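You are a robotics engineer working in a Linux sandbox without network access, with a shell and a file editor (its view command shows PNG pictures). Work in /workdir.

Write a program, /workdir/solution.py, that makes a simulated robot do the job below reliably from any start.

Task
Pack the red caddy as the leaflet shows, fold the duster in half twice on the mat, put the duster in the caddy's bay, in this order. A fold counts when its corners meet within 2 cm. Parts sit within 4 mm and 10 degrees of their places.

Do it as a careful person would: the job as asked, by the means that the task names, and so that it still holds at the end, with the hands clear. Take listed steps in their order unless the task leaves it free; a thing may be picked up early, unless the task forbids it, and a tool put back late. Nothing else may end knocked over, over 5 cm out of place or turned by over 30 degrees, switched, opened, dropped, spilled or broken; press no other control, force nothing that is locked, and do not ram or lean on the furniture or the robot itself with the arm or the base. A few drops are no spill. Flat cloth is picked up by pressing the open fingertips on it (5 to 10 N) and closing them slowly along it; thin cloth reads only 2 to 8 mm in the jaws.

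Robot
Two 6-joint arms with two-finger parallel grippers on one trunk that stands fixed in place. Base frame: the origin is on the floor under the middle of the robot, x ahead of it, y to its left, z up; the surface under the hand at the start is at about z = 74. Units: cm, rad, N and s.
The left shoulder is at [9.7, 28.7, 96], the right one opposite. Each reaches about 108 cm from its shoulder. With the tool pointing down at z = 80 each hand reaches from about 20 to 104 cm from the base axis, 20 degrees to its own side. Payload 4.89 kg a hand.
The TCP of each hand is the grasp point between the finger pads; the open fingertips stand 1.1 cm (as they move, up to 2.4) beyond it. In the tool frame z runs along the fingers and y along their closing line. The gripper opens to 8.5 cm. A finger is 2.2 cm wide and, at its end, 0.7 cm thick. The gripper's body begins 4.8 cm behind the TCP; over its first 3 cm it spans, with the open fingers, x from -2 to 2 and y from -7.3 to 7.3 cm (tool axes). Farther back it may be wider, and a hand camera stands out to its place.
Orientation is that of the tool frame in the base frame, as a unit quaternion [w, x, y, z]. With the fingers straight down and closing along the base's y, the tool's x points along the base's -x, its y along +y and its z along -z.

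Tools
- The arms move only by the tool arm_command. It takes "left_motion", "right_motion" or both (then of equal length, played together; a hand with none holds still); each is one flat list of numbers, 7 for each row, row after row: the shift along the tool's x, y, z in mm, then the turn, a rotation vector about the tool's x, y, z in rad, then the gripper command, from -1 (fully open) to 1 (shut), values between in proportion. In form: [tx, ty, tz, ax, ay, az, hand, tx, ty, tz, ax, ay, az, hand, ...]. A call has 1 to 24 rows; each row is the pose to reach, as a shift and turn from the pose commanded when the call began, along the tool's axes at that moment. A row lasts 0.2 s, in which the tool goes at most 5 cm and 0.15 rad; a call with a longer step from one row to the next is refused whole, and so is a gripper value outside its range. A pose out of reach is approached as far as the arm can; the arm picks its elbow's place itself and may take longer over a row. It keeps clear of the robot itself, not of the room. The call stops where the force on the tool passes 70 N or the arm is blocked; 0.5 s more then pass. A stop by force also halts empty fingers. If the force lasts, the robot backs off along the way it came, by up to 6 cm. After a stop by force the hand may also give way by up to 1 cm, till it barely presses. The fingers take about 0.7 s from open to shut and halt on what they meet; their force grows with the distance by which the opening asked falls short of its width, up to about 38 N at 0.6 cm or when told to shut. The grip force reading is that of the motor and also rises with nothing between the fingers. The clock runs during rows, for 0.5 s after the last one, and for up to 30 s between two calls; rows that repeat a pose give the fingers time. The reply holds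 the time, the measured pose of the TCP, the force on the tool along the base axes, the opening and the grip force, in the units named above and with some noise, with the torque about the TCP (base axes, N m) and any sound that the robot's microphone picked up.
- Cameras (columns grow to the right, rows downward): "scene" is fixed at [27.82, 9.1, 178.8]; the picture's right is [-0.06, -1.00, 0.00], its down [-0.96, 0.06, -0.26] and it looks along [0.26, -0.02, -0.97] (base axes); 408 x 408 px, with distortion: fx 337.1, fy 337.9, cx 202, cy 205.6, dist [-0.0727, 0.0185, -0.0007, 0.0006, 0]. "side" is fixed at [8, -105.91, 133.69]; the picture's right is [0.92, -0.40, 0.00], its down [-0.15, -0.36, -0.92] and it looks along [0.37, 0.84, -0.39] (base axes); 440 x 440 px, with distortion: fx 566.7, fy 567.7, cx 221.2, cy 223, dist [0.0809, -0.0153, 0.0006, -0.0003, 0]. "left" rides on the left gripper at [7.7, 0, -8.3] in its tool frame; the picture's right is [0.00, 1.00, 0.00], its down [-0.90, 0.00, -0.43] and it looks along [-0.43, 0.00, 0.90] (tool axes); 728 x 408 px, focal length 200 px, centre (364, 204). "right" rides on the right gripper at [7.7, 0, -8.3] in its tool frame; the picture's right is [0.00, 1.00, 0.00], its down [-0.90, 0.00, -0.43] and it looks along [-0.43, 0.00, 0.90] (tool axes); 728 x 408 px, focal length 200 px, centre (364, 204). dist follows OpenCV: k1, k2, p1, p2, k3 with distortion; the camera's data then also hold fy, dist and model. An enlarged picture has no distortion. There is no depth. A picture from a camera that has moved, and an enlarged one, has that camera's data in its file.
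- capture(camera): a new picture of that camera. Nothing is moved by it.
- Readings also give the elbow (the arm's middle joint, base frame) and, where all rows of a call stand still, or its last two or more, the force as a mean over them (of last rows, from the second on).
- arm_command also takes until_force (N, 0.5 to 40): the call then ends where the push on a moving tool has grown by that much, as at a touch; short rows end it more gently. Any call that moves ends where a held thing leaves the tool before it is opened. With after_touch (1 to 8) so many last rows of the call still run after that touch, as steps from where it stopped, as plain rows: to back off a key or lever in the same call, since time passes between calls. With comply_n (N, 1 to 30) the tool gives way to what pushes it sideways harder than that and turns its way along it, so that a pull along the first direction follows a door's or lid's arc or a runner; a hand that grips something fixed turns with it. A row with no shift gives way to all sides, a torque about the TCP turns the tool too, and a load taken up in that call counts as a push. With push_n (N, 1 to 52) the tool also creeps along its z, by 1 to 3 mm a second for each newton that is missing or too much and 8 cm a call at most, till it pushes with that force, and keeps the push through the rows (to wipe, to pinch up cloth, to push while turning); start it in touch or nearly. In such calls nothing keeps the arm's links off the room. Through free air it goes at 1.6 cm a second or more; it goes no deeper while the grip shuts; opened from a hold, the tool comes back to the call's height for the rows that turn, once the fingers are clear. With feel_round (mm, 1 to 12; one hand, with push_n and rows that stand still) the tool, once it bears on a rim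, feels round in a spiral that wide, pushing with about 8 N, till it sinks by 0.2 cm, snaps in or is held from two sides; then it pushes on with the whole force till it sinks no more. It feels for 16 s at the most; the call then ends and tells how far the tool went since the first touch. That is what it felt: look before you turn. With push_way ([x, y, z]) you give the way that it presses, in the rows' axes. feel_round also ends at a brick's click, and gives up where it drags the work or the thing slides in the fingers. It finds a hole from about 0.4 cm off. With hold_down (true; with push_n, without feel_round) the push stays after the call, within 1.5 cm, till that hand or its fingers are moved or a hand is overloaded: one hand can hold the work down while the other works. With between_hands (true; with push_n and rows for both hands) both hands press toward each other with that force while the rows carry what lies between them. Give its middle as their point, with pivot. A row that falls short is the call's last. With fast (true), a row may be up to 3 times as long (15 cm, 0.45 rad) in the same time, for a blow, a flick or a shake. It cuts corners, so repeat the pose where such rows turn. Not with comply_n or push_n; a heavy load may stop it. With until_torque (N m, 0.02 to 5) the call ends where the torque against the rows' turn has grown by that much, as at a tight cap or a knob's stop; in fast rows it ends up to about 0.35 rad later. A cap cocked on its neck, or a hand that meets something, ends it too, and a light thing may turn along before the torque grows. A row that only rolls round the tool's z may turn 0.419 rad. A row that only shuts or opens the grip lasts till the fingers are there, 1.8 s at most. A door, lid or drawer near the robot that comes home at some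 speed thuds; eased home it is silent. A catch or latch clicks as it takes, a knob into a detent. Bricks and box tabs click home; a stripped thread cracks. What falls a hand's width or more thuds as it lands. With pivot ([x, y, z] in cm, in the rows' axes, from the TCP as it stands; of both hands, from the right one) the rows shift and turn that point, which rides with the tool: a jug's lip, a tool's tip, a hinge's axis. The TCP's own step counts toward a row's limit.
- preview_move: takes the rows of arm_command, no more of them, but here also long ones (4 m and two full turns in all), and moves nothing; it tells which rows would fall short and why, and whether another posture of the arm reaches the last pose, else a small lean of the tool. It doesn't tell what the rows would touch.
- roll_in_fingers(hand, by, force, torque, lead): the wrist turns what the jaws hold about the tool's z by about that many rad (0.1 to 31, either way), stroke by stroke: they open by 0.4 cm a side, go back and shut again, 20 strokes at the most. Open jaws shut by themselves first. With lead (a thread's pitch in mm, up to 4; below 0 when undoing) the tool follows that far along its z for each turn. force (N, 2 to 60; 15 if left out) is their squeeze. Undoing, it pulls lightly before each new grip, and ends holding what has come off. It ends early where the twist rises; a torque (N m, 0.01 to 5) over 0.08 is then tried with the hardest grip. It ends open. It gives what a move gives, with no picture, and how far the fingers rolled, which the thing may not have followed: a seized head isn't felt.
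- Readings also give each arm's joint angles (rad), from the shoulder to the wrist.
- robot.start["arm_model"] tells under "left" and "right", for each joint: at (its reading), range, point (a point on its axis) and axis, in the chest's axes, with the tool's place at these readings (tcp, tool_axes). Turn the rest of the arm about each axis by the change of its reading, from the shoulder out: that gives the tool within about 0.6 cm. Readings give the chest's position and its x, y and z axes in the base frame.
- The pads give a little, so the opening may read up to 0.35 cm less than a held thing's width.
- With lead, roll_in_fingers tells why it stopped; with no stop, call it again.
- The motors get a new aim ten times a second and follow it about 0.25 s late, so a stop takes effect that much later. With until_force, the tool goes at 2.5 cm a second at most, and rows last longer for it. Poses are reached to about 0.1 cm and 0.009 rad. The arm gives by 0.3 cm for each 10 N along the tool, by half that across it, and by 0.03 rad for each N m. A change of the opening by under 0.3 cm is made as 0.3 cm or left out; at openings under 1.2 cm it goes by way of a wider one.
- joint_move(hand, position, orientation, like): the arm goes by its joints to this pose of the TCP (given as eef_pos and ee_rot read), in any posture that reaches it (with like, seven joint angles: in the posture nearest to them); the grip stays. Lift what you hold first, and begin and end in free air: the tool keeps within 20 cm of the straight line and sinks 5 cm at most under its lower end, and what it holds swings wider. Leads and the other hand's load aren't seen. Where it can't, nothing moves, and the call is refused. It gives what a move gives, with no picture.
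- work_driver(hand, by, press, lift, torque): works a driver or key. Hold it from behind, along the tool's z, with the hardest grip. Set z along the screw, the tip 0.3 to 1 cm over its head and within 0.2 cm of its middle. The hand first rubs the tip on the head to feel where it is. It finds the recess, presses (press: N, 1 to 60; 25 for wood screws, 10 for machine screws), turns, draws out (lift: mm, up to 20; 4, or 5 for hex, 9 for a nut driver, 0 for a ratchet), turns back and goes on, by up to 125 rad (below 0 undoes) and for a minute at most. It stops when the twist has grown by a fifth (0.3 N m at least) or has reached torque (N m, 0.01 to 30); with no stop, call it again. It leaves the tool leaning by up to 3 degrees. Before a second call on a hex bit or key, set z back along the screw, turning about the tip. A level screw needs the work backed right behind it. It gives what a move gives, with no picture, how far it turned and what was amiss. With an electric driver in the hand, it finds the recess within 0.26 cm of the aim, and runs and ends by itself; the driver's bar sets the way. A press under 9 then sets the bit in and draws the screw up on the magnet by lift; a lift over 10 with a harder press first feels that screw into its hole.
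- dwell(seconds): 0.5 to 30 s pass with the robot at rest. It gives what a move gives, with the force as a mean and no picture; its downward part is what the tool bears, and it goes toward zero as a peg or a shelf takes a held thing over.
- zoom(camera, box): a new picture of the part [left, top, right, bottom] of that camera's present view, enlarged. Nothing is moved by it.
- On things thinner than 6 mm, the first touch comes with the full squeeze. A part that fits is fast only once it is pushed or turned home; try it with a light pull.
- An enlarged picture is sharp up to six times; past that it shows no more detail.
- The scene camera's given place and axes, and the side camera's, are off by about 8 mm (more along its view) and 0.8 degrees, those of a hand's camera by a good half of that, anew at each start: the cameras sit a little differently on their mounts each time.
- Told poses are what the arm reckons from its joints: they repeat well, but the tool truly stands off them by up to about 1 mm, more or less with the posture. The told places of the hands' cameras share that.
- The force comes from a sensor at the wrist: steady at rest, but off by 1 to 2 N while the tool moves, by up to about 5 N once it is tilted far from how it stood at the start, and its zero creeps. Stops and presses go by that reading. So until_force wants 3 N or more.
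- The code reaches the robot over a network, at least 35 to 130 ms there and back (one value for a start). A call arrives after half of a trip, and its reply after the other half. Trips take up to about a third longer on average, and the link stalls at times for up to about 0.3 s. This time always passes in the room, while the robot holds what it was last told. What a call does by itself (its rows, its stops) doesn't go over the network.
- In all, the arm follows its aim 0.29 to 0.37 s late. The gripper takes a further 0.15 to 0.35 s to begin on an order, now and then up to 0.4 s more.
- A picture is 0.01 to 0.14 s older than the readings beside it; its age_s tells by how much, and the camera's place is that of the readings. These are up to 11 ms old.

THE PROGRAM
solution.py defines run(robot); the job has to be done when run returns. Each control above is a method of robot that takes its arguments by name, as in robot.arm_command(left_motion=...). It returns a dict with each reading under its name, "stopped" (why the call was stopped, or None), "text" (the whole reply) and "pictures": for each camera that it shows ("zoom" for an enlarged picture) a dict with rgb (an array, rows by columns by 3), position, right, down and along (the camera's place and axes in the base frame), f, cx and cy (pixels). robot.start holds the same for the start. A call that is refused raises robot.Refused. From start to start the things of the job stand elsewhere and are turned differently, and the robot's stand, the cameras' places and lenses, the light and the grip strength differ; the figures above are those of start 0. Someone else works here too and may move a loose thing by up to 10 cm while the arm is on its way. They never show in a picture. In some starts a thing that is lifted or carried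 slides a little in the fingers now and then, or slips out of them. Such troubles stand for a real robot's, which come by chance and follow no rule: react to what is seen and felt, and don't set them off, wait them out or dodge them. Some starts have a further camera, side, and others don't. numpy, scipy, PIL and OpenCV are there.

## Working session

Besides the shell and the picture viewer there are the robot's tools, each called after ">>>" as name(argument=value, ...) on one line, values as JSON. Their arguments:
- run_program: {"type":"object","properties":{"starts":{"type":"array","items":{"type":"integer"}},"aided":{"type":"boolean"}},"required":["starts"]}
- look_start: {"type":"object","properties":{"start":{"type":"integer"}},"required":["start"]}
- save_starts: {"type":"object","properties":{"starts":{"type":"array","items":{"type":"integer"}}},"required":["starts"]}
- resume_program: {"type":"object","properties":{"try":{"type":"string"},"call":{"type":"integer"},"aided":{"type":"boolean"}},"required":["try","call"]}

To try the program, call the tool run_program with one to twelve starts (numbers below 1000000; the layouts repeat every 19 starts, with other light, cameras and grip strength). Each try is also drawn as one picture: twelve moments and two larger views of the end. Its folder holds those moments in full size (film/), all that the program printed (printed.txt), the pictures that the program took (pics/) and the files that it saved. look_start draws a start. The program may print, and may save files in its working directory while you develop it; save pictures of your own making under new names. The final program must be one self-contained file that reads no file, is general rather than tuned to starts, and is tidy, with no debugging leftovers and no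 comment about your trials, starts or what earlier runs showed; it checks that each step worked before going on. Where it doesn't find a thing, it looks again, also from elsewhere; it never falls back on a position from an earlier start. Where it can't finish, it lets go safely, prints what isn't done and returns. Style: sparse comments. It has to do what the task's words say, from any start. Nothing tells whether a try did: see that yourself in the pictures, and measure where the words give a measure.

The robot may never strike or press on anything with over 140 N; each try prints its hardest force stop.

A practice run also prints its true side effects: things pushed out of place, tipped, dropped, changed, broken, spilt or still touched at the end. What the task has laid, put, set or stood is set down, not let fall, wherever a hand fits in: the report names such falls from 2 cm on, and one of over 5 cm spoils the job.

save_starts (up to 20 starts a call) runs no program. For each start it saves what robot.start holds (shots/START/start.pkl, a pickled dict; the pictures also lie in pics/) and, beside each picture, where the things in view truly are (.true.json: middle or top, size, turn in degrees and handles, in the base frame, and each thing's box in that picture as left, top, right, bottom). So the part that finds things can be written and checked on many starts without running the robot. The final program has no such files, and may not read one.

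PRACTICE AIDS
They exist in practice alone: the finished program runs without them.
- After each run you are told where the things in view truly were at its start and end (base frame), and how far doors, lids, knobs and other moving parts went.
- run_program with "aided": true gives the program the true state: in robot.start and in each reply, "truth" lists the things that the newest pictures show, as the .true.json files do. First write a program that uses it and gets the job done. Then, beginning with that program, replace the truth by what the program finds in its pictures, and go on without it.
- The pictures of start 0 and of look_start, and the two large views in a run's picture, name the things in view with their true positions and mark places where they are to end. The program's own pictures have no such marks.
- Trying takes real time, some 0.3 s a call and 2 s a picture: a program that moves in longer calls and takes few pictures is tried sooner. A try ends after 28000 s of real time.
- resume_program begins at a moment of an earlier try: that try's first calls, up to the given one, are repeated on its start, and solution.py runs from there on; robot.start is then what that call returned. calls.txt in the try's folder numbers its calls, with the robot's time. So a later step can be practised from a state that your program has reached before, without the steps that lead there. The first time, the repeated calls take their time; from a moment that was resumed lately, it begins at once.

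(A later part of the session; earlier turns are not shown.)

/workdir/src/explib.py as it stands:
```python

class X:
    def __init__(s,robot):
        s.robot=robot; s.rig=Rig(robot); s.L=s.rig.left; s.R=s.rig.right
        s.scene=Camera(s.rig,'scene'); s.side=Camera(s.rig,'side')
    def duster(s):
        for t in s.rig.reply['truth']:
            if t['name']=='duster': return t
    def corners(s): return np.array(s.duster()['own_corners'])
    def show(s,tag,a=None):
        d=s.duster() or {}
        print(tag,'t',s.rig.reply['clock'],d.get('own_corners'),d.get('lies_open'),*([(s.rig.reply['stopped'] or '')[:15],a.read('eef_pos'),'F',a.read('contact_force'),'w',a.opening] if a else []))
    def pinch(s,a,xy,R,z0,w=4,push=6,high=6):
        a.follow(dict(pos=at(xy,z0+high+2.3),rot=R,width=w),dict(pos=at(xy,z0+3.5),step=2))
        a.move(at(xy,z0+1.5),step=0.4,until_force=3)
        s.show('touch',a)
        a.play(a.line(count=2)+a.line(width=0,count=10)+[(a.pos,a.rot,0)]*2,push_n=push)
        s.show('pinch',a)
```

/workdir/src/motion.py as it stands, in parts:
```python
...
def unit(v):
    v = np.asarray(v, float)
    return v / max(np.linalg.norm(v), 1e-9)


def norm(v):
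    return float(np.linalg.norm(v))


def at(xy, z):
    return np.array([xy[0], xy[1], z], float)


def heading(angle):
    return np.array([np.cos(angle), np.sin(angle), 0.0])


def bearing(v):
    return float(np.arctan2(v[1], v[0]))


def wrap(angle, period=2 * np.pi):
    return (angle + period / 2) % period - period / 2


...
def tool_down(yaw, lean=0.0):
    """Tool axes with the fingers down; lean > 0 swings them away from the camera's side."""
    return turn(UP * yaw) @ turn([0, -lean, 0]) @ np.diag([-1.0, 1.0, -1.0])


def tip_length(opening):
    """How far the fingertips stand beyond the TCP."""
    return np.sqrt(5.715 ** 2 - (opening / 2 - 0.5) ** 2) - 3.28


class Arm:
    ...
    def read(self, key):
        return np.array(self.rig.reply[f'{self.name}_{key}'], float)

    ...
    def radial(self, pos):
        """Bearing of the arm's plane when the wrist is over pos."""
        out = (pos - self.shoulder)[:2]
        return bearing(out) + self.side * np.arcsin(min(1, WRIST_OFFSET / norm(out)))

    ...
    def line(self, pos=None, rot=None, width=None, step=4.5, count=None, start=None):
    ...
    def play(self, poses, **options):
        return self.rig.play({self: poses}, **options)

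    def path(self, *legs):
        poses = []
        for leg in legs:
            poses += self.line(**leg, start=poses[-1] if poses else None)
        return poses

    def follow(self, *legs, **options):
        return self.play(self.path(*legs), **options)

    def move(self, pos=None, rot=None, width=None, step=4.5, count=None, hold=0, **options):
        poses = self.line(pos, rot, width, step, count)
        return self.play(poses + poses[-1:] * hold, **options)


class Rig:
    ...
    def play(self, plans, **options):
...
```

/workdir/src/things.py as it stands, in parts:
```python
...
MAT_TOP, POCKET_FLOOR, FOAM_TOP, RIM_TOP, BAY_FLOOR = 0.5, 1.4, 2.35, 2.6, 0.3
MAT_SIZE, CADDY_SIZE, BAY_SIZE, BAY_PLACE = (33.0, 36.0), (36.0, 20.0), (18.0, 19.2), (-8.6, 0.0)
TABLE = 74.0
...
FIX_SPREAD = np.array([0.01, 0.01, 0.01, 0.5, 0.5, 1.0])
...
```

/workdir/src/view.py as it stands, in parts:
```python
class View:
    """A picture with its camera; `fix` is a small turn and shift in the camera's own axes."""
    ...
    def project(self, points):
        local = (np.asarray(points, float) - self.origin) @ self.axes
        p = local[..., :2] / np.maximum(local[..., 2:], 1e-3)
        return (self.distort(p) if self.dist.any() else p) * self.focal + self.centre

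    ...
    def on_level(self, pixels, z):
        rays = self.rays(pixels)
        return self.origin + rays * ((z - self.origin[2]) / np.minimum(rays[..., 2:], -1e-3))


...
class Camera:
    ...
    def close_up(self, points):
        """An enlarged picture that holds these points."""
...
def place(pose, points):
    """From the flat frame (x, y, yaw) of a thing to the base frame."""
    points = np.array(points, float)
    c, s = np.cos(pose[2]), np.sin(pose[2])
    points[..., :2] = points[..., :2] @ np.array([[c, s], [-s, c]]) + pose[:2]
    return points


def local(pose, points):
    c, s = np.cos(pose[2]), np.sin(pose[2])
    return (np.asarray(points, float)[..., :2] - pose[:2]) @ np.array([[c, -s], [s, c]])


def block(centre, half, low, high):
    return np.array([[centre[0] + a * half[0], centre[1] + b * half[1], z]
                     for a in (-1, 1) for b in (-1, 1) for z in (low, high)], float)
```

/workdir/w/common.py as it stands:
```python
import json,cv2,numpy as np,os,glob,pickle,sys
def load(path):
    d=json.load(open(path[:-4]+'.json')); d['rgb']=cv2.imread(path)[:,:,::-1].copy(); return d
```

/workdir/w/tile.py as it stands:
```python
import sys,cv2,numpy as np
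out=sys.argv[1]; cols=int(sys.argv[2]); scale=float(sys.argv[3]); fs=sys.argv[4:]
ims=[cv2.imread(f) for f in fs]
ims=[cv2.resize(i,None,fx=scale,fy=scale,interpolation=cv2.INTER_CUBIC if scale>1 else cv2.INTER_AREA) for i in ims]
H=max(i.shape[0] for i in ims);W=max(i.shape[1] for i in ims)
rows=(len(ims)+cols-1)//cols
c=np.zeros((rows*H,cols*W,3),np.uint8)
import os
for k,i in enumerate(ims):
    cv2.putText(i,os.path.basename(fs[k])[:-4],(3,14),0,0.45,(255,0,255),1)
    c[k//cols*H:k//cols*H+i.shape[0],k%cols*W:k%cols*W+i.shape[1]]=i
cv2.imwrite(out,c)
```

View /workdir/w/a.png

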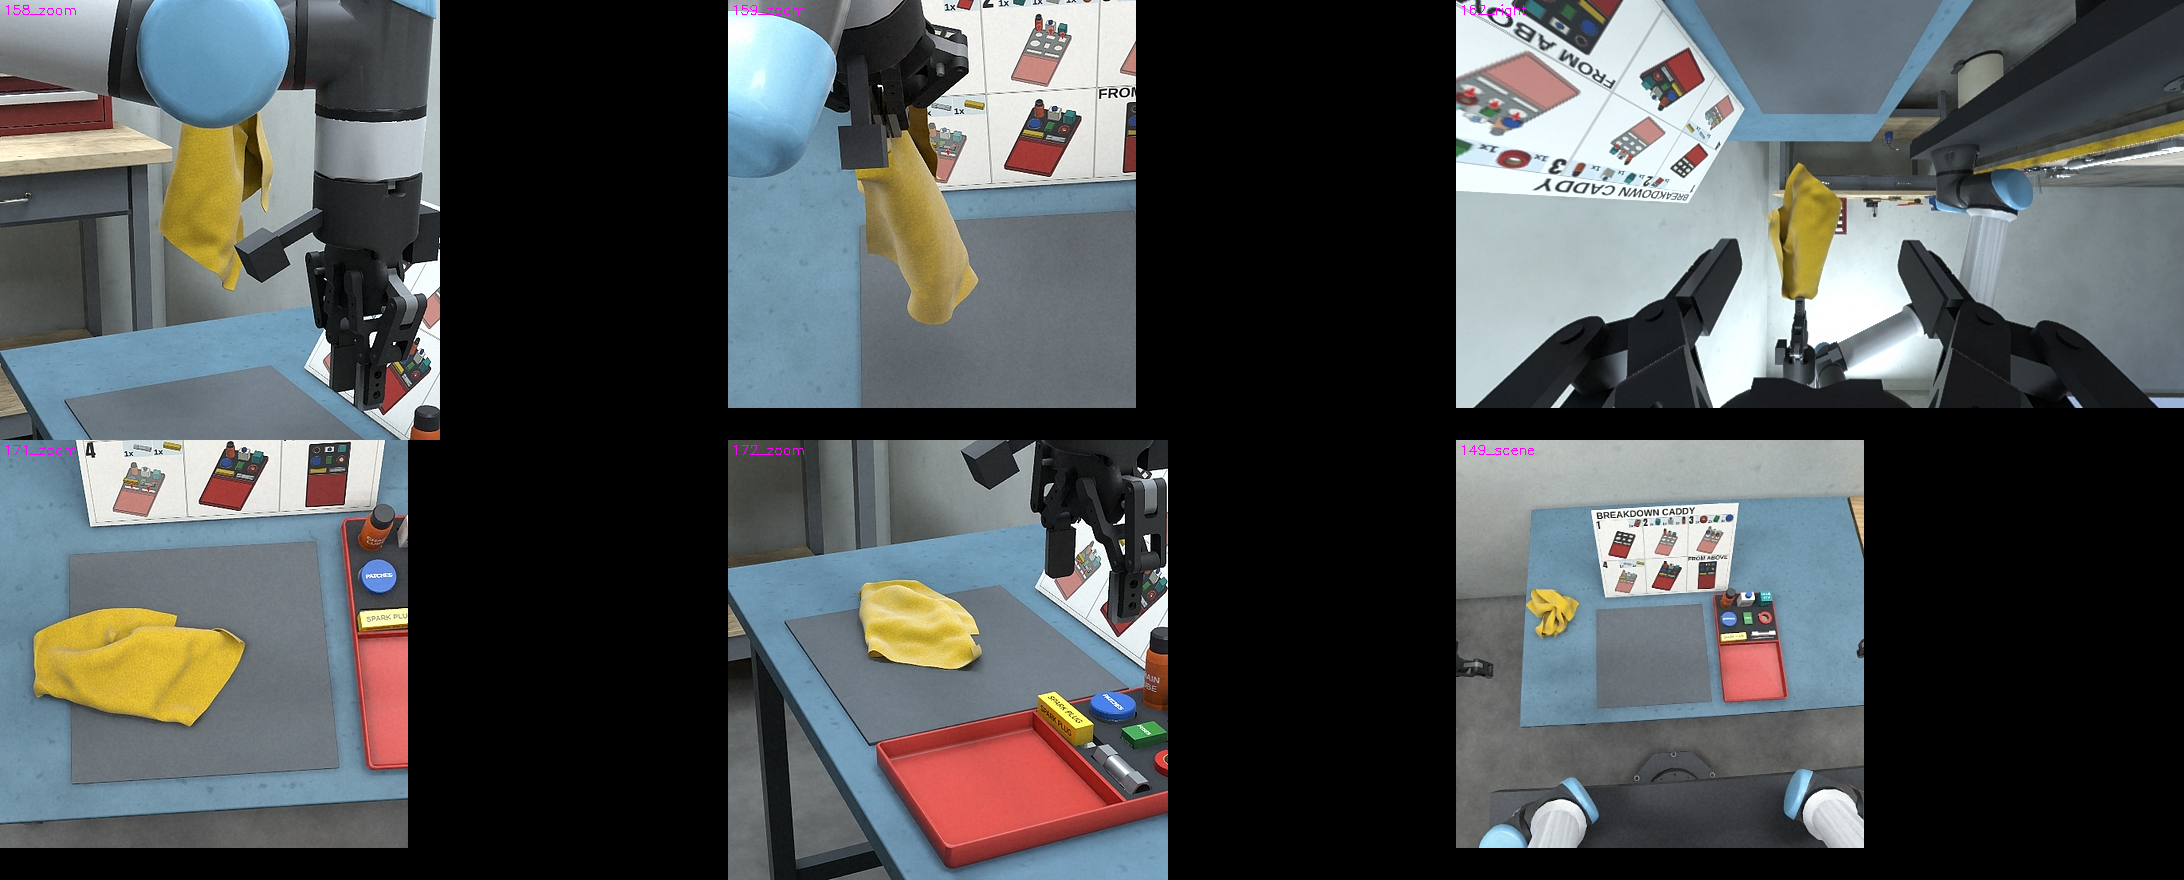

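```bash
cd /workdir; cat >> src/explib.py <<'E'
    def top(s,c=(55.5,10),h=24):
        return s.scene.close_up(block(c,(h,h),74,76))
    def inward(s,v,p,r=3.5):
        hsv=cv2.cvtColor(v.rgb,cv2.COLOR_RGB2HSV); m=(hsv[...,0]>15)&(hsv[...,0]<35)&(hsv[...,1]>70)
        ys,xs=np.nonzero(m); W=v.on_level(np.c_[xs,ys],p[2])[:,:2]
        k=np.linalg.norm(W-p[:2],axis=1)<r
        return unit(W[k].mean(0)-p[:2])
    def yaw_for(s,a,p,closing):
        y=wrap(bearing(closing)-np.pi/2-a.radial(at(p,0))*0.3,np.pi)+a.radial(at(p,0))*0.3
        return y
    def park(s):
        s.rig.play({s.L:s.L.path(dict(pos=at(s.L.pos,max(s.L.pos[2],92))),dict(pos=[45,50,102],rot=tool_down(0))),s.R:s.R.path(dict(pos=at(s.R.pos,max(s.R.pos[2],92))),dict(pos=[45,-45,102],rot=tool_down(0)))})
E
cat > src/exp3.py <<'E'

def run(robot):
    x=X(robot); L,R=x.L,x.R
    x.scene.fix=np.zeros(6)
    v=x.top((60,20),30)
    c=x.corners()[3]
    x.pinch(L,c[:2]+[0,-1.2],tool_down(0),74,w=3)
    L.move(at(L.pos,90),step=3); x.show('lift',L)
    L.move([55.5,-3,115],step=4); L.move(count=5); x.show('hang',L)
    x.side.close_up(block((55.5,-3),(15,15),78,117))
    L.follow(dict(pos=[55.5,-3,111],step=2),dict(pos=[55.5,22,82],step=2.5),dict(pos=[55.5,30,78],step=2.5)); x.show('laid',L)
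    L.move(width=4,hold=3); x.park()
    x.show('free',L)
    v=x.top()
    c=x.corners()[1]; d=x.inward(v,c); print(d)
    x.pinch(R,c[:2]+d*1.1,tool_down(x.yaw_for(R,c,d)),74.5,w=3)
    x.side.close_up(block(R.pos,(6,6),74,80))
    R.move(at(R.pos,83),step=3); x.show('lift',R)
    x.side.close_up(block(R.pos,(6,6),76,84))
    R.move([68,15,117],tool_down(-np.pi/2-0.5),step=4); R.move(count=5); x.show('hang',R)
    x.side.close_up(block((68,15),(15,15),78,117))
    R.follow(dict(pos=[68,15,111],step=2),dict(pos=[48,2,83],step=2.5),dict(pos=[42,-3,78.5],step=2.5)); x.show('laid',R)
    x.top(); x.side.close_up(block((56,10),(20,20),74,76))
    R.move(width=4,hold=3); x.park()
    x.show('free',L)
    x.top()
E
cat src/motion.py src/view.py src/things.py src/explib.py src/exp3.py > solution.py
```

```text
(no output)
```

>>> resume_program(try="004_start0", call=123, aided=true)

```text
start 0: the program ran to its end; ended at 237 s after 30 calls; force stops 0; side effects: none; picture: runs/006_start0/film.png
truly, at the start (base frame, cm): breakdown caddy middle [56.3, -24.0, 75.3], turned -90.0 degrees; chain lube can middle [66.0, -3.5, 79.4], turned -90.0 degrees; brake fluid bottle middle [66.0, 18.5, 78.4], turned -90.0 degrees; bulb carton middle [66.0, 7.5, 77.3], turned -90.0 degrees; patch tin middle [55.5, 7.5, 75.7], turned -90.0 degrees; fuse carton middle [45.5, -3.5, 75.6], turned -90.0 degrees; tape roll middle [55.5, 18.5, 75.4], turned -90.0 degrees; spark plug carton middle [55.5, -3.5, 75.6], turned -90.0 degrees; box spanner middle [45.5, 12.5, 75.5], turned -90.0 degrees; duster middle [71.2, 39.6, 75.9], its own corners [[62.3, 42.9, 74.5], [66.5, 39.5, 74.1], [67.9, 34.3, 75.4], [75.4, 49.8, 74.1]], 27% lying open; mat top [55.5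, 7.5, 74.5], turned -90.0 degrees; caddy's bay top [47.7, -23.9, 74.3], turned -90.0 degrees; rubber mat middle [55.5, 7.5, 74.2], turned -90.0 degrees; leaflet middle [85.9, 1.3, 87.3], turned -90.0 degrees
truly, at the end (base frame, cm): breakdown caddy middle [56.4, -24.2, 75.3], turned -90.0 degrees; chain lube can middle [71.0, -18.1, 80.3], turned -90.0 degrees; brake fluid bottle middle [70.9, -24.3, 79.3], turned -90.0 degrees; bulb carton middle [70.9, -30.5, 78.2], turned -90.0 degrees; patch tin middle [64.9, -18.2, 76.6], turned -90.0 degrees; fuse carton middle [64.9, -24.5, 76.5], turned -90.0 degrees; tape roll middle [64.8, -30.4, 76.3], turned -90.0 degrees; spark plug carton middle [58.5, -18.8, 77.5], turned -88.0 degrees; box spanner middle [59.5, -29.0, 76.4], turned -90.0 degrees; duster middle [66.1, 15.4, 76.2], its own corners [[72.3, 22.7, 74.6], [63.0, 20.4, 77.8], [63.0, 13.7, 74.6], [67.9, 13.8, 74.6]], 26% lying open; mat top [55.5, 7.5, 74.5], turned -90.0 degrees; caddy's bay top [47.8, -24.1, 74.3], turned -90.0 degrees
touch t 183.1 [[62.3, 42.9, 74.6], [66.5, 39.5, 74.1], [67.9, 34.5, 75.7], [75.1, 49.9, 74.1]] 0.28 stopped in row  [75.39 48.58 76.66] F [-0.5 -0.2  1.6] w 3.03
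pinch t 188.6 [[62.3, 42.8, 74.7], [66.6, 39.5, 74.1], [68.2, 34.5, 75.9], [75.0, 51.2, 73.9]] 0.28  [75.44 48.55 76.71] F [ 0.3 -0.5  6. ] w 0.15
lift t 190.3 [[62.3, 42.4, 75.1], [66.6, 39.5, 74.1], [71.3, 35.0, 75.1], [76.8, 52.1, 84.2]] 0.28  [75.43 48.65 89.73] F [-0.1 -0.6 -0.9] w 0.11
hang t 196.0 [[52.2, -2.0, 87.7], [56.1, 0.9, 79.5], [54.9, -6.4, 91.9], [56.2, 1.0, 109.7]] 0.14  [ 55.62  -2.91 114.94] F [-0.4  0.1 -0.3] w 0.11
laid t 201.1 [[53.0, 6.7, 74.6], [56.0, 1.9, 74.6], [53.9, 9.1, 75.7], [55.7, 25.5, 74.6]] 0.47  [55.45 29.98 77.83] F [-0.6 -0.8  0.3] w 0.11
free t 205.9 [[53.0, 6.7, 74.6], [56.0, 1.9, 74.6], [53.9, 9.0, 75.5], [55.7, 25.5, 74.6]] 0.47  [ 44.95  50.06 101.76] F [-0.3 -0.3 -0.4] w 4.0
[-0.53049981  0.84768505]
touch t 211.1 [[53.0, 6.7, 74.6], [56.0, 1.9, 74.5], [54.0, 9.1, 75.8], [55.7, 25.5, 74.6]] 0.47 stopped in row  [55.45  2.84 77.2 ] F [0.4 0.4 1.5] w 3.0
pinch t 219.6 [[53.0, 6.8, 74.6], [55.7, 2.4, 74.5], [53.9, 9.1, 75.6], [55.6, 25.6, 74.4]] 0.46  [55.52  2.78 77.19] F [ 0.6 -0.2  6. ] w 0.22
lift t 220.7 [[53.0, 6.8, 74.6], [55.5, 3.3, 77.7], [54.7, 9.3, 78.0], [55.6, 25.6, 74.4]] 0.46  [55.46  2.77 82.67] F [ 0.1  0.5 -0.8] w 0.22
hang t 226.6 [[72.2, 18.6, 92.7], [66.4, 12.7, 107.0], [63.7, 13.2, 88.1], [69.1, 13.6, 78.5]] 0.17  [ 66.42  13.43 112.52] F [ 0.7  0.1 -0.7] w 0.22
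laid t 227.5 [[72.4, 20.2, 92.4], [66.7, 12.8, 106.6], [64.5, 14.1, 87.8], [69.6, 13.6, 78.0]] 0.17  [ 66.65  13.65 112.09] F [0.1 0.  0.1] w 0.22
free t 236.6 [[72.3, 22.7, 74.6], [63.0, 20.4, 77.8], [63.0, 13.7, 74.6], [67.9, 13.8, 74.6]] 0.26  [ 44.97  50.04 101.76] F [-0.2 -0.1 -0.2] w 4.0
```

```bash
cd /workdir; d=$(ls -d runs/* | tail -1); echo $d; python3 w/tile.py w/a.png 4 1 $(ls $d/pics/*zoom.png | tail -n +2)
```

```text
runs/006_start0
```

View /workdir/w/a.png

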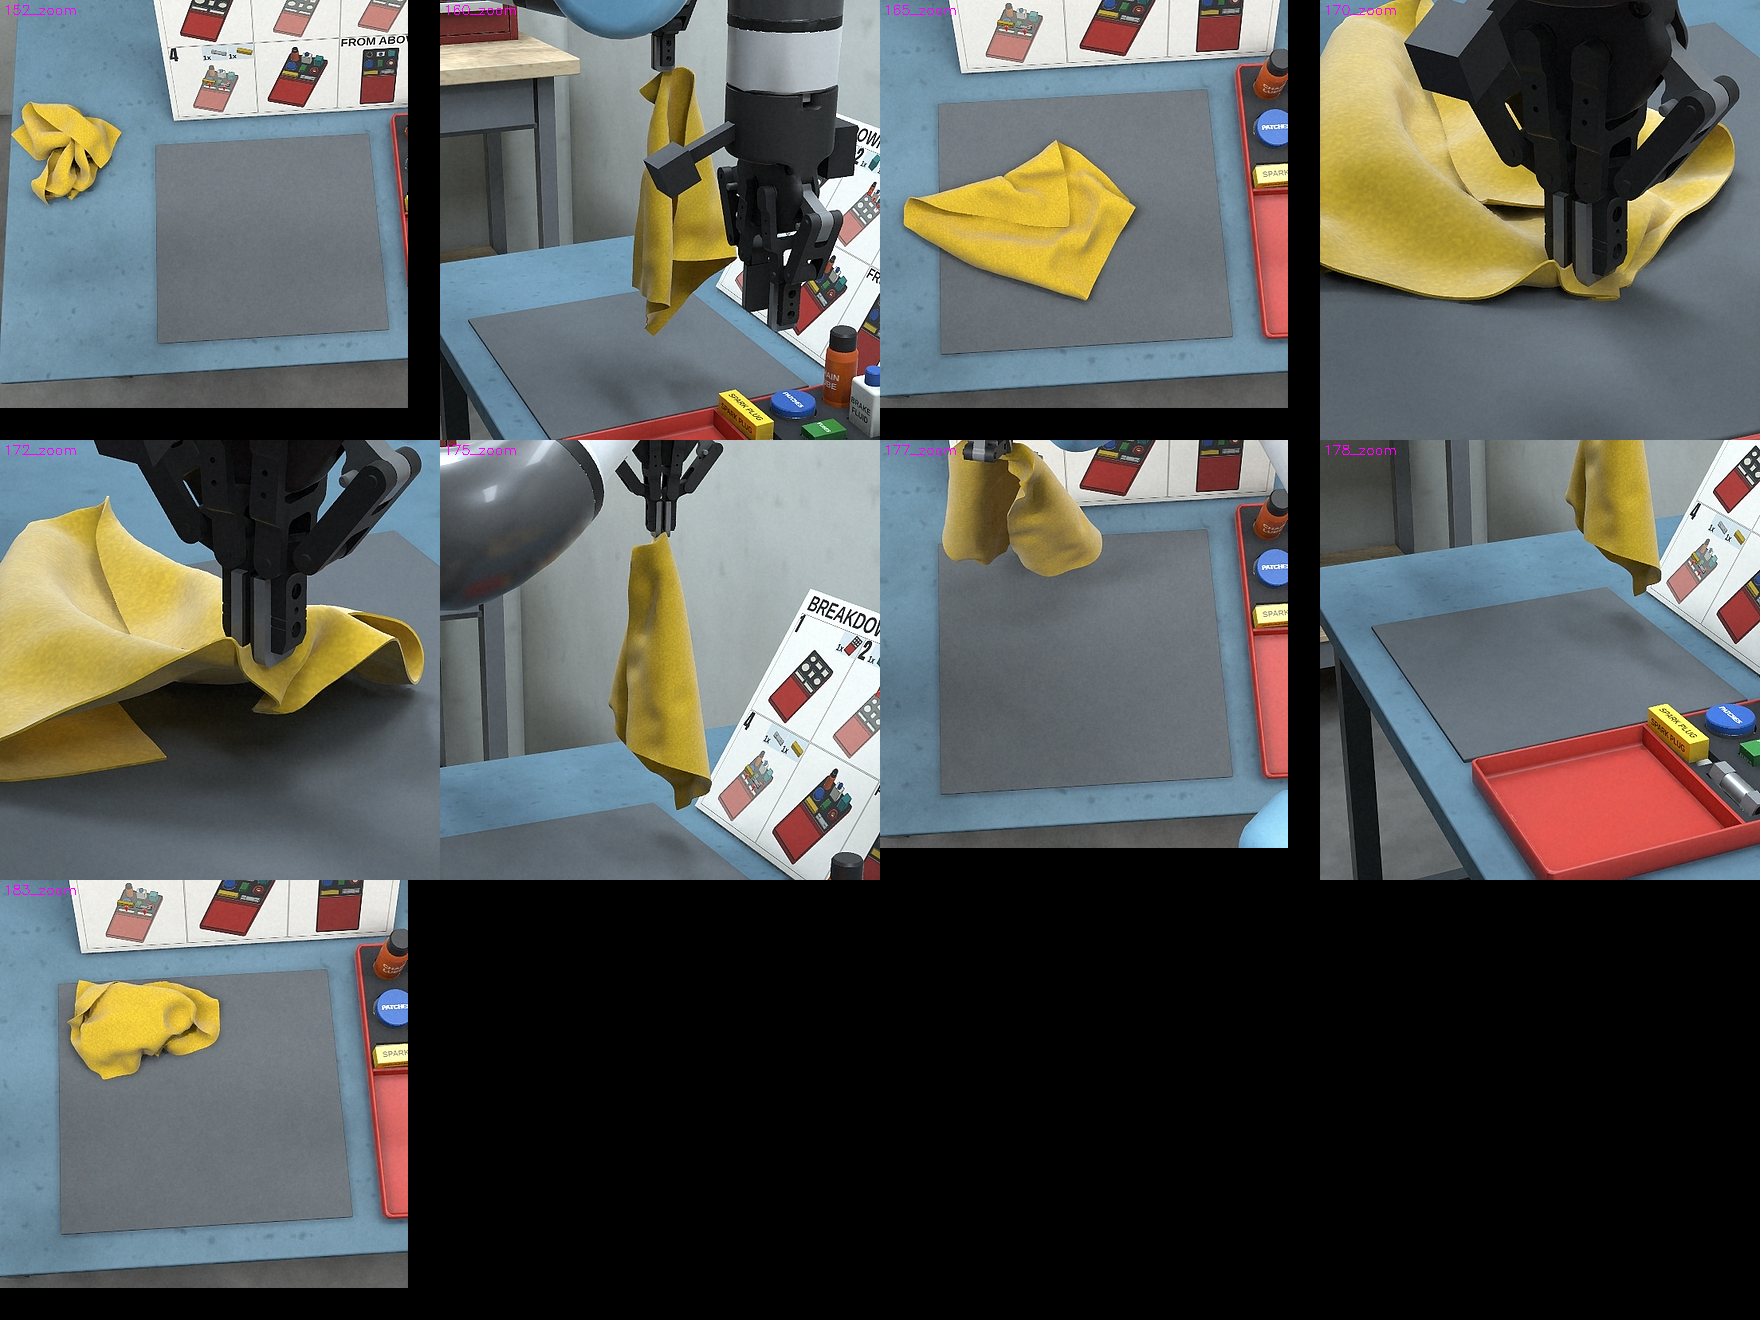

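```bash
cd /workdir; cat >> src/explib.py <<'E'
    def outline(s,v,z=74.8):
        hsv=cv2.cvtColor(v.rgb,cv2.COLOR_RGB2HSV); m=((hsv[...,0]>17)&(hsv[...,0]<35)&(hsv[...,1]>70)).astype(np.uint8)
        c=max(cv2.findContours(m,cv2.RETR_EXTERNAL,cv2.CHAIN_APPROX_NONE)[0],key=cv2.contourArea)[:,0]
        return v.on_level(c,z)[:,:2]
    def pinch2(s,spots,z0=74.5,w=3,push=6):
        s.rig.play({a:a.path(dict(pos=at(xy,z0+12),rot=R,width=w),dict(pos=at(xy,z0+3.6),step=2.5)) for a,(xy,R) in spots.items()})
        for a,(xy,R) in spots.items():
            a.move(at(xy,z0+1.5),step=0.4,until_force=3)
            a.play(a.line(count=1)+a.line(width=0,count=8)+[(a.pos,a.rot,0)]*1,push_n=push)
            s.show('pinch',a)
    def both(s,*legs):
        P={s.L:[],s.R:[]}
        for pl,rl,pr,rr,step in legs:
            n=1
            for _ in range(2):
                seg={a:a.line(p,r,step=step,count=n,start=P[a][-1] if P[a] else None) for a,p,r in ((s.L,pl,rl),(s.R,pr,rr))}
                n=max(map(len,seg.values()))
            for a in P: P[a]+=seg[a]
        return s.rig.play(P)
E
cat > src/exp3.py <<'E'

def run(robot):
    x=X(robot); L,R=x.L,x.R
    c=x.corners()[3]
    x.pinch(L,c[:2]+[0,-1.2],tool_down(0),74,w=3)
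    L.move(at(L.pos,90),step=3); x.show('lift',L)
    L.move([66,-3,115],step=4); L.move(count=5); x.show('hang',L)
    L.follow(dict(pos=[66,-3,111],step=2),dict(pos=[47,16,82],step=2.5),dict(pos=[43,20,79],step=2.5)); x.show('laid',L)
    L.move(width=4,hold=3); x.park()
    x.show('free',L)
    v=x.top(); o=x.outline(v)
    poly=cv2.approxPolyDP(o.astype(np.float32),1.0,True)[:,0].astype(float); print(poly.round(1).tolist())
    c=x.corners()[1][:2]; k=np.linalg.norm(poly-c,axis=1).argmin(); off=c-poly[k]; poly+=off; print(off)
    nb=[poly[k-1],poly[(k+1)%len(poly)]]
    V=max(nb,key=lambda p:norm(p-c)+abs(p[1]-c[1])*0.5)
    e=unit(V-c); n=np.array([-e[1],e[0]]); n*=np.sign(n@(poly.mean(0)-c))
    P=c+e*1.8+n*1.0; Q=V-e*1.8+n*1.0
    if P[1]<Q[1]: P,Q=Q,P
    yaw=wrap(bearing(P-Q)-np.pi/2,np.pi); D=norm(P-Q); print(P,Q,D,yaw)
    Rr=tool_down(yaw)
    x.pinch2({L:(P,Rr),R:(Q,Rr)})
    m=np.array([62,7.5]); h=np.array([0,(D-1.5)/2]); R0=tool_down(0)
    x.both((at(P,88),None,at(Q,88),None,3),(at(m+h+[4,0],112),R0,at(m-h+[4,0],112),R0,3)); x.show('hang',R)
    x.side.close_up(block(m,(15,15),78,114))
    x.both((at(m+h+[4,0],105),None,at(m-h+[4,0],105),None,3),(at(m+h-[17,0],82),None,at(m-h-[17,0],82),None,2.5),(at(m+h-[20,0],80),None,at(m-h-[20,0],80),None,2.5),(at(m+h-[18,0],77.5),None,at(m-h-[18,0],77.5),None,1.5))
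    x.rig.play({a:a.line(width=3,count=4) for a in (L,R)})
    x.park(); x.show('free',L); x.top()
E
cat src/motion.py src/view.py src/things.py src/explib.py src/exp3.py > solution.py
```

```text
(no output)
```

>>> resume_program(try="004_start0", call=123, aided=true)

```text
start 0: the program ran to its end; ended at 233 s after 23 calls; force stops 1, the hardest at 78 N; side effects: none; picture: runs/007_start0/film.png
truly, at the start (base frame, cm): breakdown caddy middle [56.3, -24.0, 75.3], turned -90.0 degrees; chain lube can middle [66.0, -3.5, 79.4], turned -90.0 degrees; brake fluid bottle middle [66.0, 18.5, 78.4], turned -90.0 degrees; bulb carton middle [66.0, 7.5, 77.3], turned -90.0 degrees; patch tin middle [55.5, 7.5, 75.7], turned -90.0 degrees; fuse carton middle [45.5, -3.5, 75.6], turned -90.0 degrees; tape roll middle [55.5, 18.5, 75.4], turned -90.0 degrees; spark plug carton middle [55.5, -3.5, 75.6], turned -90.0 degrees; box spanner middle [45.5, 12.5, 75.5], turned -90.0 degrees; duster middle [71.2, 39.6, 75.9], its own corners [[62.3, 42.9, 74.5], [66.5, 39.5, 74.1], [67.9, 34.3, 75.4], [75.4, 49.8, 74.1]], 27% lying open; mat top [55.5, 7.5, 74.5], turned -90.0 degrees; caddy's bay top [47.7, -23.9, 74.3], turned -90.0 degrees; rubber mat middle [55.5, 7.5, 74.2], turned -90.0 degrees; leaflet middle [85.9, 1.3, 87.3], turned -90.0 degrees
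truly, at the end (base frame, cm): breakdown caddy middle [56.4, -24.2, 75.3], turned -90.0 degrees; chain lube can middle [71.0, -18.1, 80.3], turned -90.0 degrees; brake fluid bottle middle [70.9, -24.3, 79.3], turned -90.0 degrees; bulb carton middle [70.9, -30.5, 78.2], turned -90.0 degrees; patch tin middle [64.9, -18.2, 76.6], turned -90.0 degrees; fuse carton middle [64.9, -24.5, 76.5], turned -90.0 degrees; tape roll middle [64.8, -30.4, 76.3], turned -90.0 degrees; spark plug carton middle [58.5, -18.8, 77.5], turned -88.0 degrees; box spanner middle [59.5, -29.0, 76.4], turned -90.0 degrees; duster middle [65.7, 11.9, 76.7], its own corners [[60.1, 8.2, 74.6], [70.1, 18.4, 75.4], [69.1, 5.8, 77.4], [62.1, 19.8, 75.3]], 20% lying open; mat top [55.5, 7.5, 74.5], turned -90.0 degrees; caddy's bay top [47.8, -24.1, 74.3], turned -90.0 degrees
touch t 183.0 [[62.3, 42.9, 74.6], [66.5, 39.5, 74.1], [67.9, 34.5, 75.7], [75.0, 49.9, 74.1]] 0.28 stopped in row  [75.4  48.59 76.66] F [-0.7 -0.5  1.7] w 3.03
pinch t 192.9 [[62.3, 42.8, 74.6], [66.6, 39.5, 74.1], [68.1, 34.4, 75.8], [75.2, 48.6, 74.1]] 0.27  [75.44 48.56 76.71] F [-0.4 -0.3  6.1] w 0.22
lift t 194.6 [[62.6, 42.3, 75.1], [66.6, 39.5, 74.1], [71.8, 35.0, 75.0], [75.1, 48.6, 87.1]] 0.27  [75.39 48.58 89.71] F [-0.3  0.  -0.8] w 0.22
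hang t 199.9 [[61.3, 0.4, 89.7], [66.8, -0.7, 79.3], [67.2, -6.5, 92.3], [66.0, -3.0, 112.2]] 0.14  [ 66.26  -3.   114.79] F [-0.5  0.4 -0.6] w 0.22
laid t 204.8 [[51.9, 7.7, 74.6], [67.6, 0.9, 74.6], [58.0, 5.5, 75.2], [42.7, 20.0, 76.4]] 0.6  [42.99 19.93 78.99] F [ 0.  -0.3 -0.1] w 0.22
free t 209.7 [[51.9, 7.7, 74.6], [67.6, 0.9, 74.6], [58.1, 5.6, 75.3], [41.3, 21.1, 75.2]] 0.63  [ 45.03  49.97 102.01] F [-0.5  0.1 -0.3] w 4.03
[[66.2, 3.0], [65.5, 14.8], [42.6, 23.8], [38.0, 22.0], [39.4, 12.4], [44.0, 5.2], [52.3, 0.5], [60.1, 0.5]]
[ 1.423349   -2.09119282]
[66.05444335 10.85228381] [66.50323665  2.64273066] 8.221811131438326 0.05461284221411811
pinch t 219.8 [[51.9, 7.9, 74.6], [67.8, 1.1, 74.6], [58.3, 5.7, 75.3], [41.5, 21.2, 75.3]] 0.63  [66.61 12.34 77.14] F [-0.2 -3.9  5.7] w 0.67
pinch t 224.3 [[51.9, 7.9, 74.6], [67.9, 1.2, 74.6], [58.8, 5.7, 75.3], [41.6, 21.2, 75.4]] 0.63  [66.68  1.81 78.83] F [-0.1 -3.4  2.7] w 0.0
hang t 227.0 [[60.0, 8.2, 74.6], [70.2, 16.9, 89.5], [67.5, 7.4, 94.3], [64.3, 14.8, 75.7]] 0.1  [ 66.36   2.58 104.41] F [-13.8 -53.3  19.5] w 0.0
free t 233.1 [[60.1, 8.2, 74.6], [70.1, 18.4, 75.4], [69.1, 5.8, 77.4], [62.1, 19.8, 75.3]] 0.2  [ 45.11  49.99 102.5 ] F [-0.1  0.1 -0.1] w 3.0
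```

```bash
cd /workdir; d=$(ls -d runs/* | tail -1); echo $d; python3 w/tile.py w/a.png 4 1 $(ls $d/pics/*zoom.png | tail -n +2)
```

```text
runs/007_start0
```

View /workdir/w/a.png

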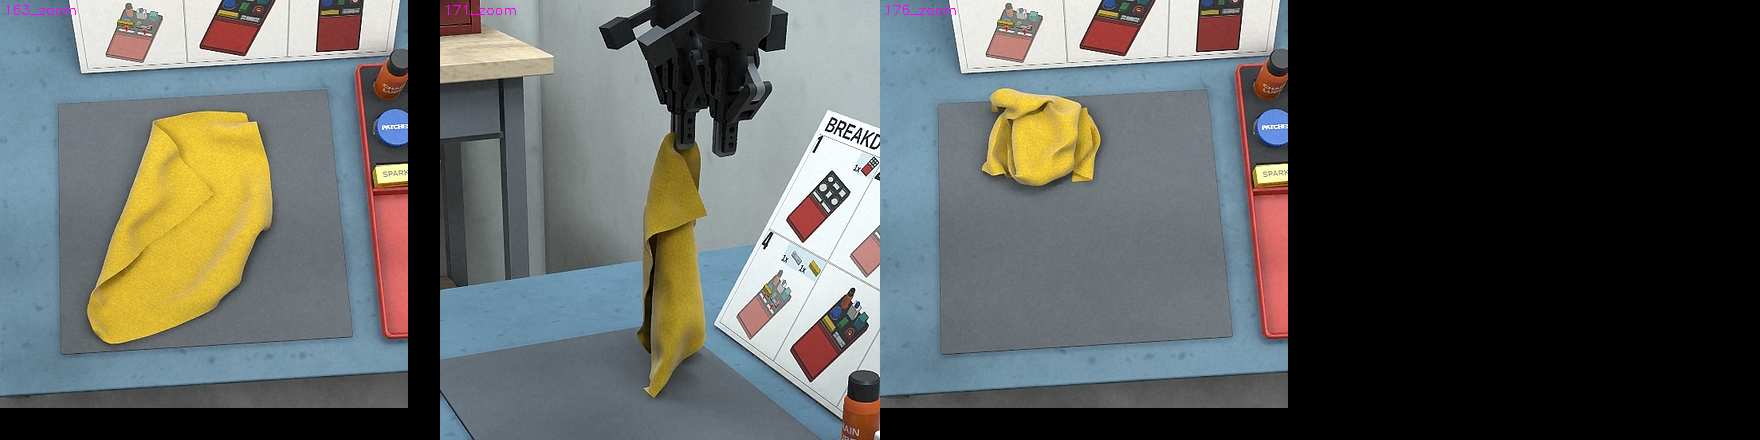

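```bash
cd /workdir; cat >> src/things.py <<'E'


def sample(image, pixels):
    pixels = np.asarray(pixels, np.float32)
    flat = pixels.reshape(-1, pixels.shape[-2], 2)
    values = cv2.remap(image, flat[..., 0], flat[..., 1], cv2.INTER_LINEAR, borderMode=cv2.BORDER_REPLICATE)
    return values.reshape(pixels.shape[:-1] + image.shape[2:])


def in_picture(view, pixels, margin=2):
    return ((pixels > margin) & (pixels < view.size - 1 - margin)).all(-1)


def blueness(rgb):
    rgb = rgb.astype(np.float32) + 8
    return (rgb[..., 2] - rgb[..., 0]) / (rgb[..., 2] + rgb[..., 0])


def mat_edges(view, mat, search):
    """Per side of the mat: its outward normal, the height of the edge seen, and pixels on that edge."""
    blue = cv2.GaussianBlur(blueness(view.rgb), (0, 0), 0.8)
    steps = np.arange(-search - 0.8, search + 0.8, 0.05)
    found = []
    for axis, sign in ((0, 1), (0, -1), (1, 1), (1, -1)):
        out = np.eye(2)[axis] * sign
        z = TABLE + (0 if local(mat, view.origin) @ out > MAT_SIZE[axis] / 2 else MAT_TOP)
        lines = np.zeros((40, len(steps), 3)) + [0, 0, z]
        lines[..., axis] = sign * (MAT_SIZE[axis] / 2 + steps)
        lines[..., 1 - axis] = np.linspace(-0.46, 0.46, 40)[:, None] * MAT_SIZE[1 - axis]
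        pixels = view.project(place(mat, lines))
        profile = sample(blue, pixels)
        rise = np.where(in_picture(view, pixels[:, 8:]) & in_picture(view, pixels[:, :-8]) & (profile[:, :-8] > -0.08),
                        profile[:, 8:] - profile[:, :-8], 0)[:, 12:-12]
        points = []
        for row, k in enumerate(rise.argmax(1) + 16):
            inner, outer = profile[row, k - 10:k - 5].mean(), profile[row, k + 6:k + 11].mean()
            if 0.06 < outer - inner < 0.3 and inner > -0.08 and rise[row].max() > 0.04:
                share = np.clip((outer - profile[row, k - 5:k + 6]) / (outer - inner), 0, 1).sum()
                points.append([np.interp(k - 5.5 + share, np.arange(len(steps)), pixels[row, :, i]) for i in (0, 1)])
        if len(points) > 5:
            found.append((out, z, np.array(points)))
    return found


def mat_misfit(view, mat, edges):
    return np.concatenate([local(mat, view.on_level(pixels, z)) @ out - np.abs(out) @ MAT_SIZE / 2
                           for out, z, pixels in edges])


def fit_mat(view, mat):
    for search in (3.0, 1.0, 0.4):
        edges = mat_edges(view, mat, search)
        if len(edges) < 3:
            return None
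        mat = least_squares(lambda x: mat_misfit(view, x, edges), mat, loss='cauchy', f_scale=search / 6).x
    return mat


def calibrate_on_mat(pictures, mat):
    fix = np.zeros(6)
    for search in (3.5, 1.2, 0.4):
        edges = [mat_edges(View(p, fix), mat, search) for p in pictures]
        if sum(map(len, edges)) < 3:
            return None

        def misfit(x):
            return np.concatenate([mat_misfit(View(p, x), mat, e) for p, e in zip(pictures, edges) if e]
                                  + [0.07 * x / FIX_SPREAD])
        fix = least_squares(misfit, fix, loss='cauchy', f_scale=search / 4).x
    return fix
E
cat > w/lib.py <<'E'
for _f in ('motion','view','things'): exec(open(f'/workdir/src/{_f}.py').read())
exec(open('/workdir/w/common.py').read())
E
cat > w/t2.py <<'E'
exec(open('w/lib.py').read())
mat=np.array([55.5,7.5,0])
for f in ['runs/007_start0/pics/163_zoom.png','runs/007_start0/pics/176_zoom.png','runs/006_start0/pics/165_zoom.png','runs/005_start0/pics/149_scene.png']:
    p=load(f); fix=calibrate_on_mat([p],mat); v=View(p,fix); e=mat_edges(v,mat,0.4)
    print(fix.round(3),[len(k[2]) for k in e],np.percentile(np.abs(mat_misfit(v,mat,e)),[50,90]).round(3), fit_mat(View(p),mat).round(3))
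v=View(load('runs/007_start0/pics/163_zoom.png'),fix); print(v.on_level(np.array([[213.,193],[257,122],[246,113],[153,121]]),74.8))
for i in range(19):
    s=pickle.load(open(f'shots/{i}/start.pkl','rb')); t={k['name']:k for k in json.load(open(f'shots/{i}/pics/000_scene.true.json'))['things']}['mat']
    mat=np.r_[t['top'][:2],np.radians(t['yaw']+90)]; out=[]
    for c in ('scene','left','right'):
        fix=calibrate_on_mat([s['pictures'][c]],mat)
        if fix is None: out.append(None); continue
        v=View(s['pictures'][c],fix); e=mat_edges(v,mat,0.4); out.append((sum(len(k[2]) for k in e),float(np.percentile(np.abs(mat_misfit(v,mat,e)),75).round(2)),fix[3:].round(1).tolist()))
    print(i,out)
E
python3 w/t2.py
```

```text
[ 0.027  0.005 -0.002  1.305  0.278 -1.702] [40, 40, 40, 40] [0.016 0.034] [ 5.2389e+01  9.1570e+00 -4.0000e-03]
[ 0.026  0.005 -0.003  1.354  0.228 -1.707] [27, 40, 40, 40] [0.015 0.033] [ 5.3307e+01  9.1610e+00 -3.0000e-03]
[ 0.026  0.007 -0.002  1.13   0.234 -1.711] [40, 40, 29, 40] [0.015 0.036] [ 5.280e+01  9.515e+00 -3.500e-02]Traceback (most recent call last):
  File "/workdir/w/t2.py", line 4, in <module>
    p=load(f); fix=calibrate_on_mat([p],mat); v=View(p,fix); e=mat_edges(v,mat,0.4)
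                                                ~~~~^^^^^^^
  File "<string>", line 9, in __init__
TypeError: 'NoneType' object is not subscriptable
```

```bash
cd /workdir; python3 - <<'E'
s=open('src/things.py').read()
s=s.replace("""    steps = np.arange(-search - 0.8, search + 0.8, 0.05)
""","""    pitch = 0.45 * norm(view.origin - at(mat, TABLE)) / view.focal[0]
    steps = np.arange(-search - 17 * pitch, search + 17 * pitch, pitch)
""")
open('src/things.py','w').write(s)
E
python3 w/t2.py
```

```text
[ 0.026  0.005 -0.002  1.33   0.21  -1.678] [40, 40, 40, 40] [0.013 0.031] [ 5.2805e+01  9.4620e+00 -3.3000e-02]
[ 0.026  0.005 -0.003  1.359  0.168 -1.675] [26, 40, 40, 40] [0.01  0.032] [ 5.3301e+01  9.1680e+00 -3.0000e-03]
[ 0.026  0.006 -0.002  1.232  0.195 -1.676] [40, 40, 29, 40] [0.013 0.033] [ 5.2806e+01  9.5080e+00 -3.4000e-02]
[ 0.025  0.006 -0.002  1.207  0.08  -1.862] [40, 40, 40, 40] [0.028 0.069] [ 5.2802e+01  9.4420e+00 -3.5000e-02]
[[58.29039725  5.61257954 74.8       ]
 [67.73125521 -0.79137964 74.8       ]
 [69.09008882  0.57246811 74.8       ]
 [68.67247364 12.94279538 74.8       ]]
0 [(153, 0.07, [0.3, 0.1, -2.0]), (96, 0.02, [0.6, -0.1, -0.3]), (145, 0.02, [0.2, 0.4, 1.0])]
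1 [(150, 0.03, [-0.2, -0.3, -0.0]), (141, 0.04, [-0.1, 0.2, 0.8]), (154, 0.03, [0.1, -0.9, -0.8])]
2 [(152, 0.05, [-2.6, -2.3, 0.7]), (79, 0.03, [0.4, -0.2, -0.8]), (96, 0.03, [-0.3, 0.3, 0.5])]
3 [(152, 0.04, [-0.5, 0.6, 0.2]), (131, 0.04, [0.6, -0.0, 0.2]), (136, 0.03, [0.4, -0.2, -0.2])]
4 [(159, 0.04, [-1.5, 0.1, -0.3]), (120, 0.02, [0.1, 0.2, -0.7]), (130, 0.03, [-0.3, -0.4, -0.5])]
5 [(150, 0.03, [-0.1, -0.1, -2.6]), (139, 0.04, [0.1, 0.0, 0.6]), (140, 0.02, [-0.4, -0.1, -0.2])]
6 [(148, 0.06, [-0.7, -0.3, -1.8]), (120, 0.04, [0.2, 0.4, -0.7]), (134, 0.03, [0.1, -0.1, -0.9])]
7 [(151, 0.03, [0.4, 0.8, 0.5]), (139, 0.02, [0.7, -0.4, 0.4]), (146, 0.02, [0.4, 0.2, 0.2])]
8 [(154, 0.05, [0.7, 0.3, -1.4]), (100, 0.03, [0.6, 0.2, 0.4]), (96, 0.03, [-0.3, 0.0, -0.5])]
9 [(124, 0.05, [-0.1, -0.4, 0.5]), (142, 0.04, [0.3, -0.0, -0.0]), (136, 0.03, [-0.7, -0.7, -0.1])]
10 [(157, 0.05, [0.2, -0.2, -1.7]), (109, 0.02, [0.2, 0.0, -0.8]), (143, 0.02, [-0.1, -1.0, 0.2])]
11 [(152, 0.05, [-0.4, 0.9, -0.5]), (103, 0.03, [0.4, -0.2, 0.0]), (145, 0.03, [-0.0, 0.0, 0.0])]
12 [(155, 0.04, [1.2, 0.3, -0.9]), (140, 0.03, [0.8, -0.1, 0.1]), (142, 0.03, [0.0, 0.2, 0.3])]
13 [(156, 0.04, [0.6, 0.1, -0.4]), (127, 0.04, [-0.5, -0.5, -0.1]), (142, 0.02, [-0.2, -0.1, -0.7])]
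14 [(157, 0.04, [-0.3, 0.1, -0.5]), (138, 0.04, [-0.3, -0.2, -0.7]), (146, 0.05, [-0.7, 0.4, -0.8])]
15 [(152, 0.08, [-0.4, 0.6, -2.8]), (129, 0.03, [0.9, 0.1, 0.7]), (138, 0.04, [-1.0, 0.1, 0.1])]
16 [(160, 0.04, [-0.5, -0.0, 0.1]), (86, 0.02, [0.7, 0.4, -0.1]), (148, 0.03, [-0.0, 0.3, -0.6])]
17 [(153, 0.07, [-1.2, 0.1, 0.3]), (130, 0.02, [-0.1, -0.5, -0.5]), (135, 0.03, [0.0, -0.3, -0.2])]
18 [(131, 0.08, [-0.1, -0.1, 0.2]), (135, 0.03, [-0.3, 0.3, -0.1]), (144, 0.04, [0.0, -0.2, -0.1])]
```

```bash
cd /workdir; cat >> src/explib.py <<'E'
    def calib(s):
        s.mat=np.array([55.5,7.5,0])
        v=s.top((60,12),30); s.scene.fix=calibrate_on_mat([v.picture],s.mat); return View(v.picture,s.scene.fix)
    def tcp(s,xy,z,R,w=0):
        side=np.clip(-R[2,0]/0.1,-1,1)*1.0
        return at(xy,z)-R[:,2]*tip_length(w)-R[:,0]*side
    def pinch3(s,spots,z0=74.5,w=2.5,push=6,quiet=False):
        s.rig.play({a:a.path(dict(pos=s.tcp(xy,z0+10,R),rot=R,width=w),dict(pos=s.tcp(xy,z0+1.2,R),step=2.5)) for a,(xy,R) in spots.items()})
        for a,(xy,R) in spots.items():
            a.move(s.tcp(xy,z0-0.6,R),step=0.4,until_force=3)
            a.play(a.line(count=1)+a.line(width=0,count=8)+[(a.pos,a.rot,0)]*1,push_n=push)
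            if not quiet: s.show('pinch',a)
    def pair(s,psi,lean=0.2): return tool_down(psi-np.pi/2,lean),tool_down(psi+np.pi/2,lean)
    def carry(s,D,psi,*legs,lean=0.2):
        RL,RR=s.pair(psi,lean); h=heading(psi+np.pi/2)[:2]*D/2
        return s.both(*[(s.tcp(np.array(p[:2])+h,p[2],RL),RL,s.tcp(np.array(p[:2])-h,p[2],RR),RR,st) for p,st in legs])
    def lay2(s,P,Q,drop=30):
        if P[1]<Q[1]: P,Q=Q,P
        psi=bearing(P-Q)-np.pi/2; D=norm(P-Q); print('lay2',P,Q,D,psi)
        RL,RR=s.pair(psi)
        s.pinch3({s.L:(P,RL),s.R:(Q,RR)})
        m=(P+Q)/2
        s.carry(D,psi,(at(m,85),3))
        s.carry(D,0,([70,7.5,75+drop],3),([70,7.5,75+drop],3)); s.show('hang',s.R)
        s.side.close_up(block((70,7.5),(15,15),76,110))
        s.carry(D,0,([66,7.5,70+drop],2),([46,7.5,80],2.5),([39,7.5,77.5],2.5),([40,7.5,75.5],1))
        s.rig.play({a:a.line(width=2.5,count=4) for a in (s.L,s.R)})
        s.park(); s.show('free')
E
cat > src/exp3.py <<'E'

def run(robot):
    x=X(robot); L,R=x.L,x.R
    x.calib()
    c=x.corners()[3]
    x.pinch(L,c[:2]+[0,-0.5],tool_down(0),74,w=2.5)
    L.move(at(L.pos,90),step=3); x.show('lift',L)
    L.move([68,-5,115],step=4); L.move(count=3); x.show('hang',L)
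    L.follow(dict(pos=[66,-3,111],step=2),dict(pos=[47,16,82],step=2.5),dict(pos=[40,23,79],step=2.5)); x.show('laid',L)
    L.move(width=4,hold=3); x.park()
    x.show('free',L)
    for it in range(3):
        v=x.top(); o=x.outline(v)
        poly=cv2.approxPolyDP(o.astype(np.float32),1.0,True)[:,0].astype(float); print(poly.round(1).tolist())
        if x.duster()['lies_open']>0.93: break
        C=x.corners()[:,:2]; best=None
        isc=[np.linalg.norm(C-p,axis=1).min()<1.5 for p in poly]
        for k in range(len(poly)):
            p,q=poly[k-1],poly[k]; n=isc[k-1]+isc[k]
            if it==0 and min(norm(p-C[1]),norm(q-C[1]))>2.5: continue
            sc=norm(p-q)+8*n+3*abs(unit(p-q)[1])-(50 if n==0 and it else 0)
            if best is None or sc>best[0]: best=(sc,p,q)
        _,c,V=best
        e=unit(V-c); n=np.array([-e[1],e[0]]); n*=np.sign(n@(poly.mean(0)-c))
        x.lay2(c+e*0.8+n*0.5,V-e*0.8+n*0.5)
E
cat src/motion.py src/view.py src/things.py src/explib.py src/exp3.py > solution.py
```

```text
(no output)
```

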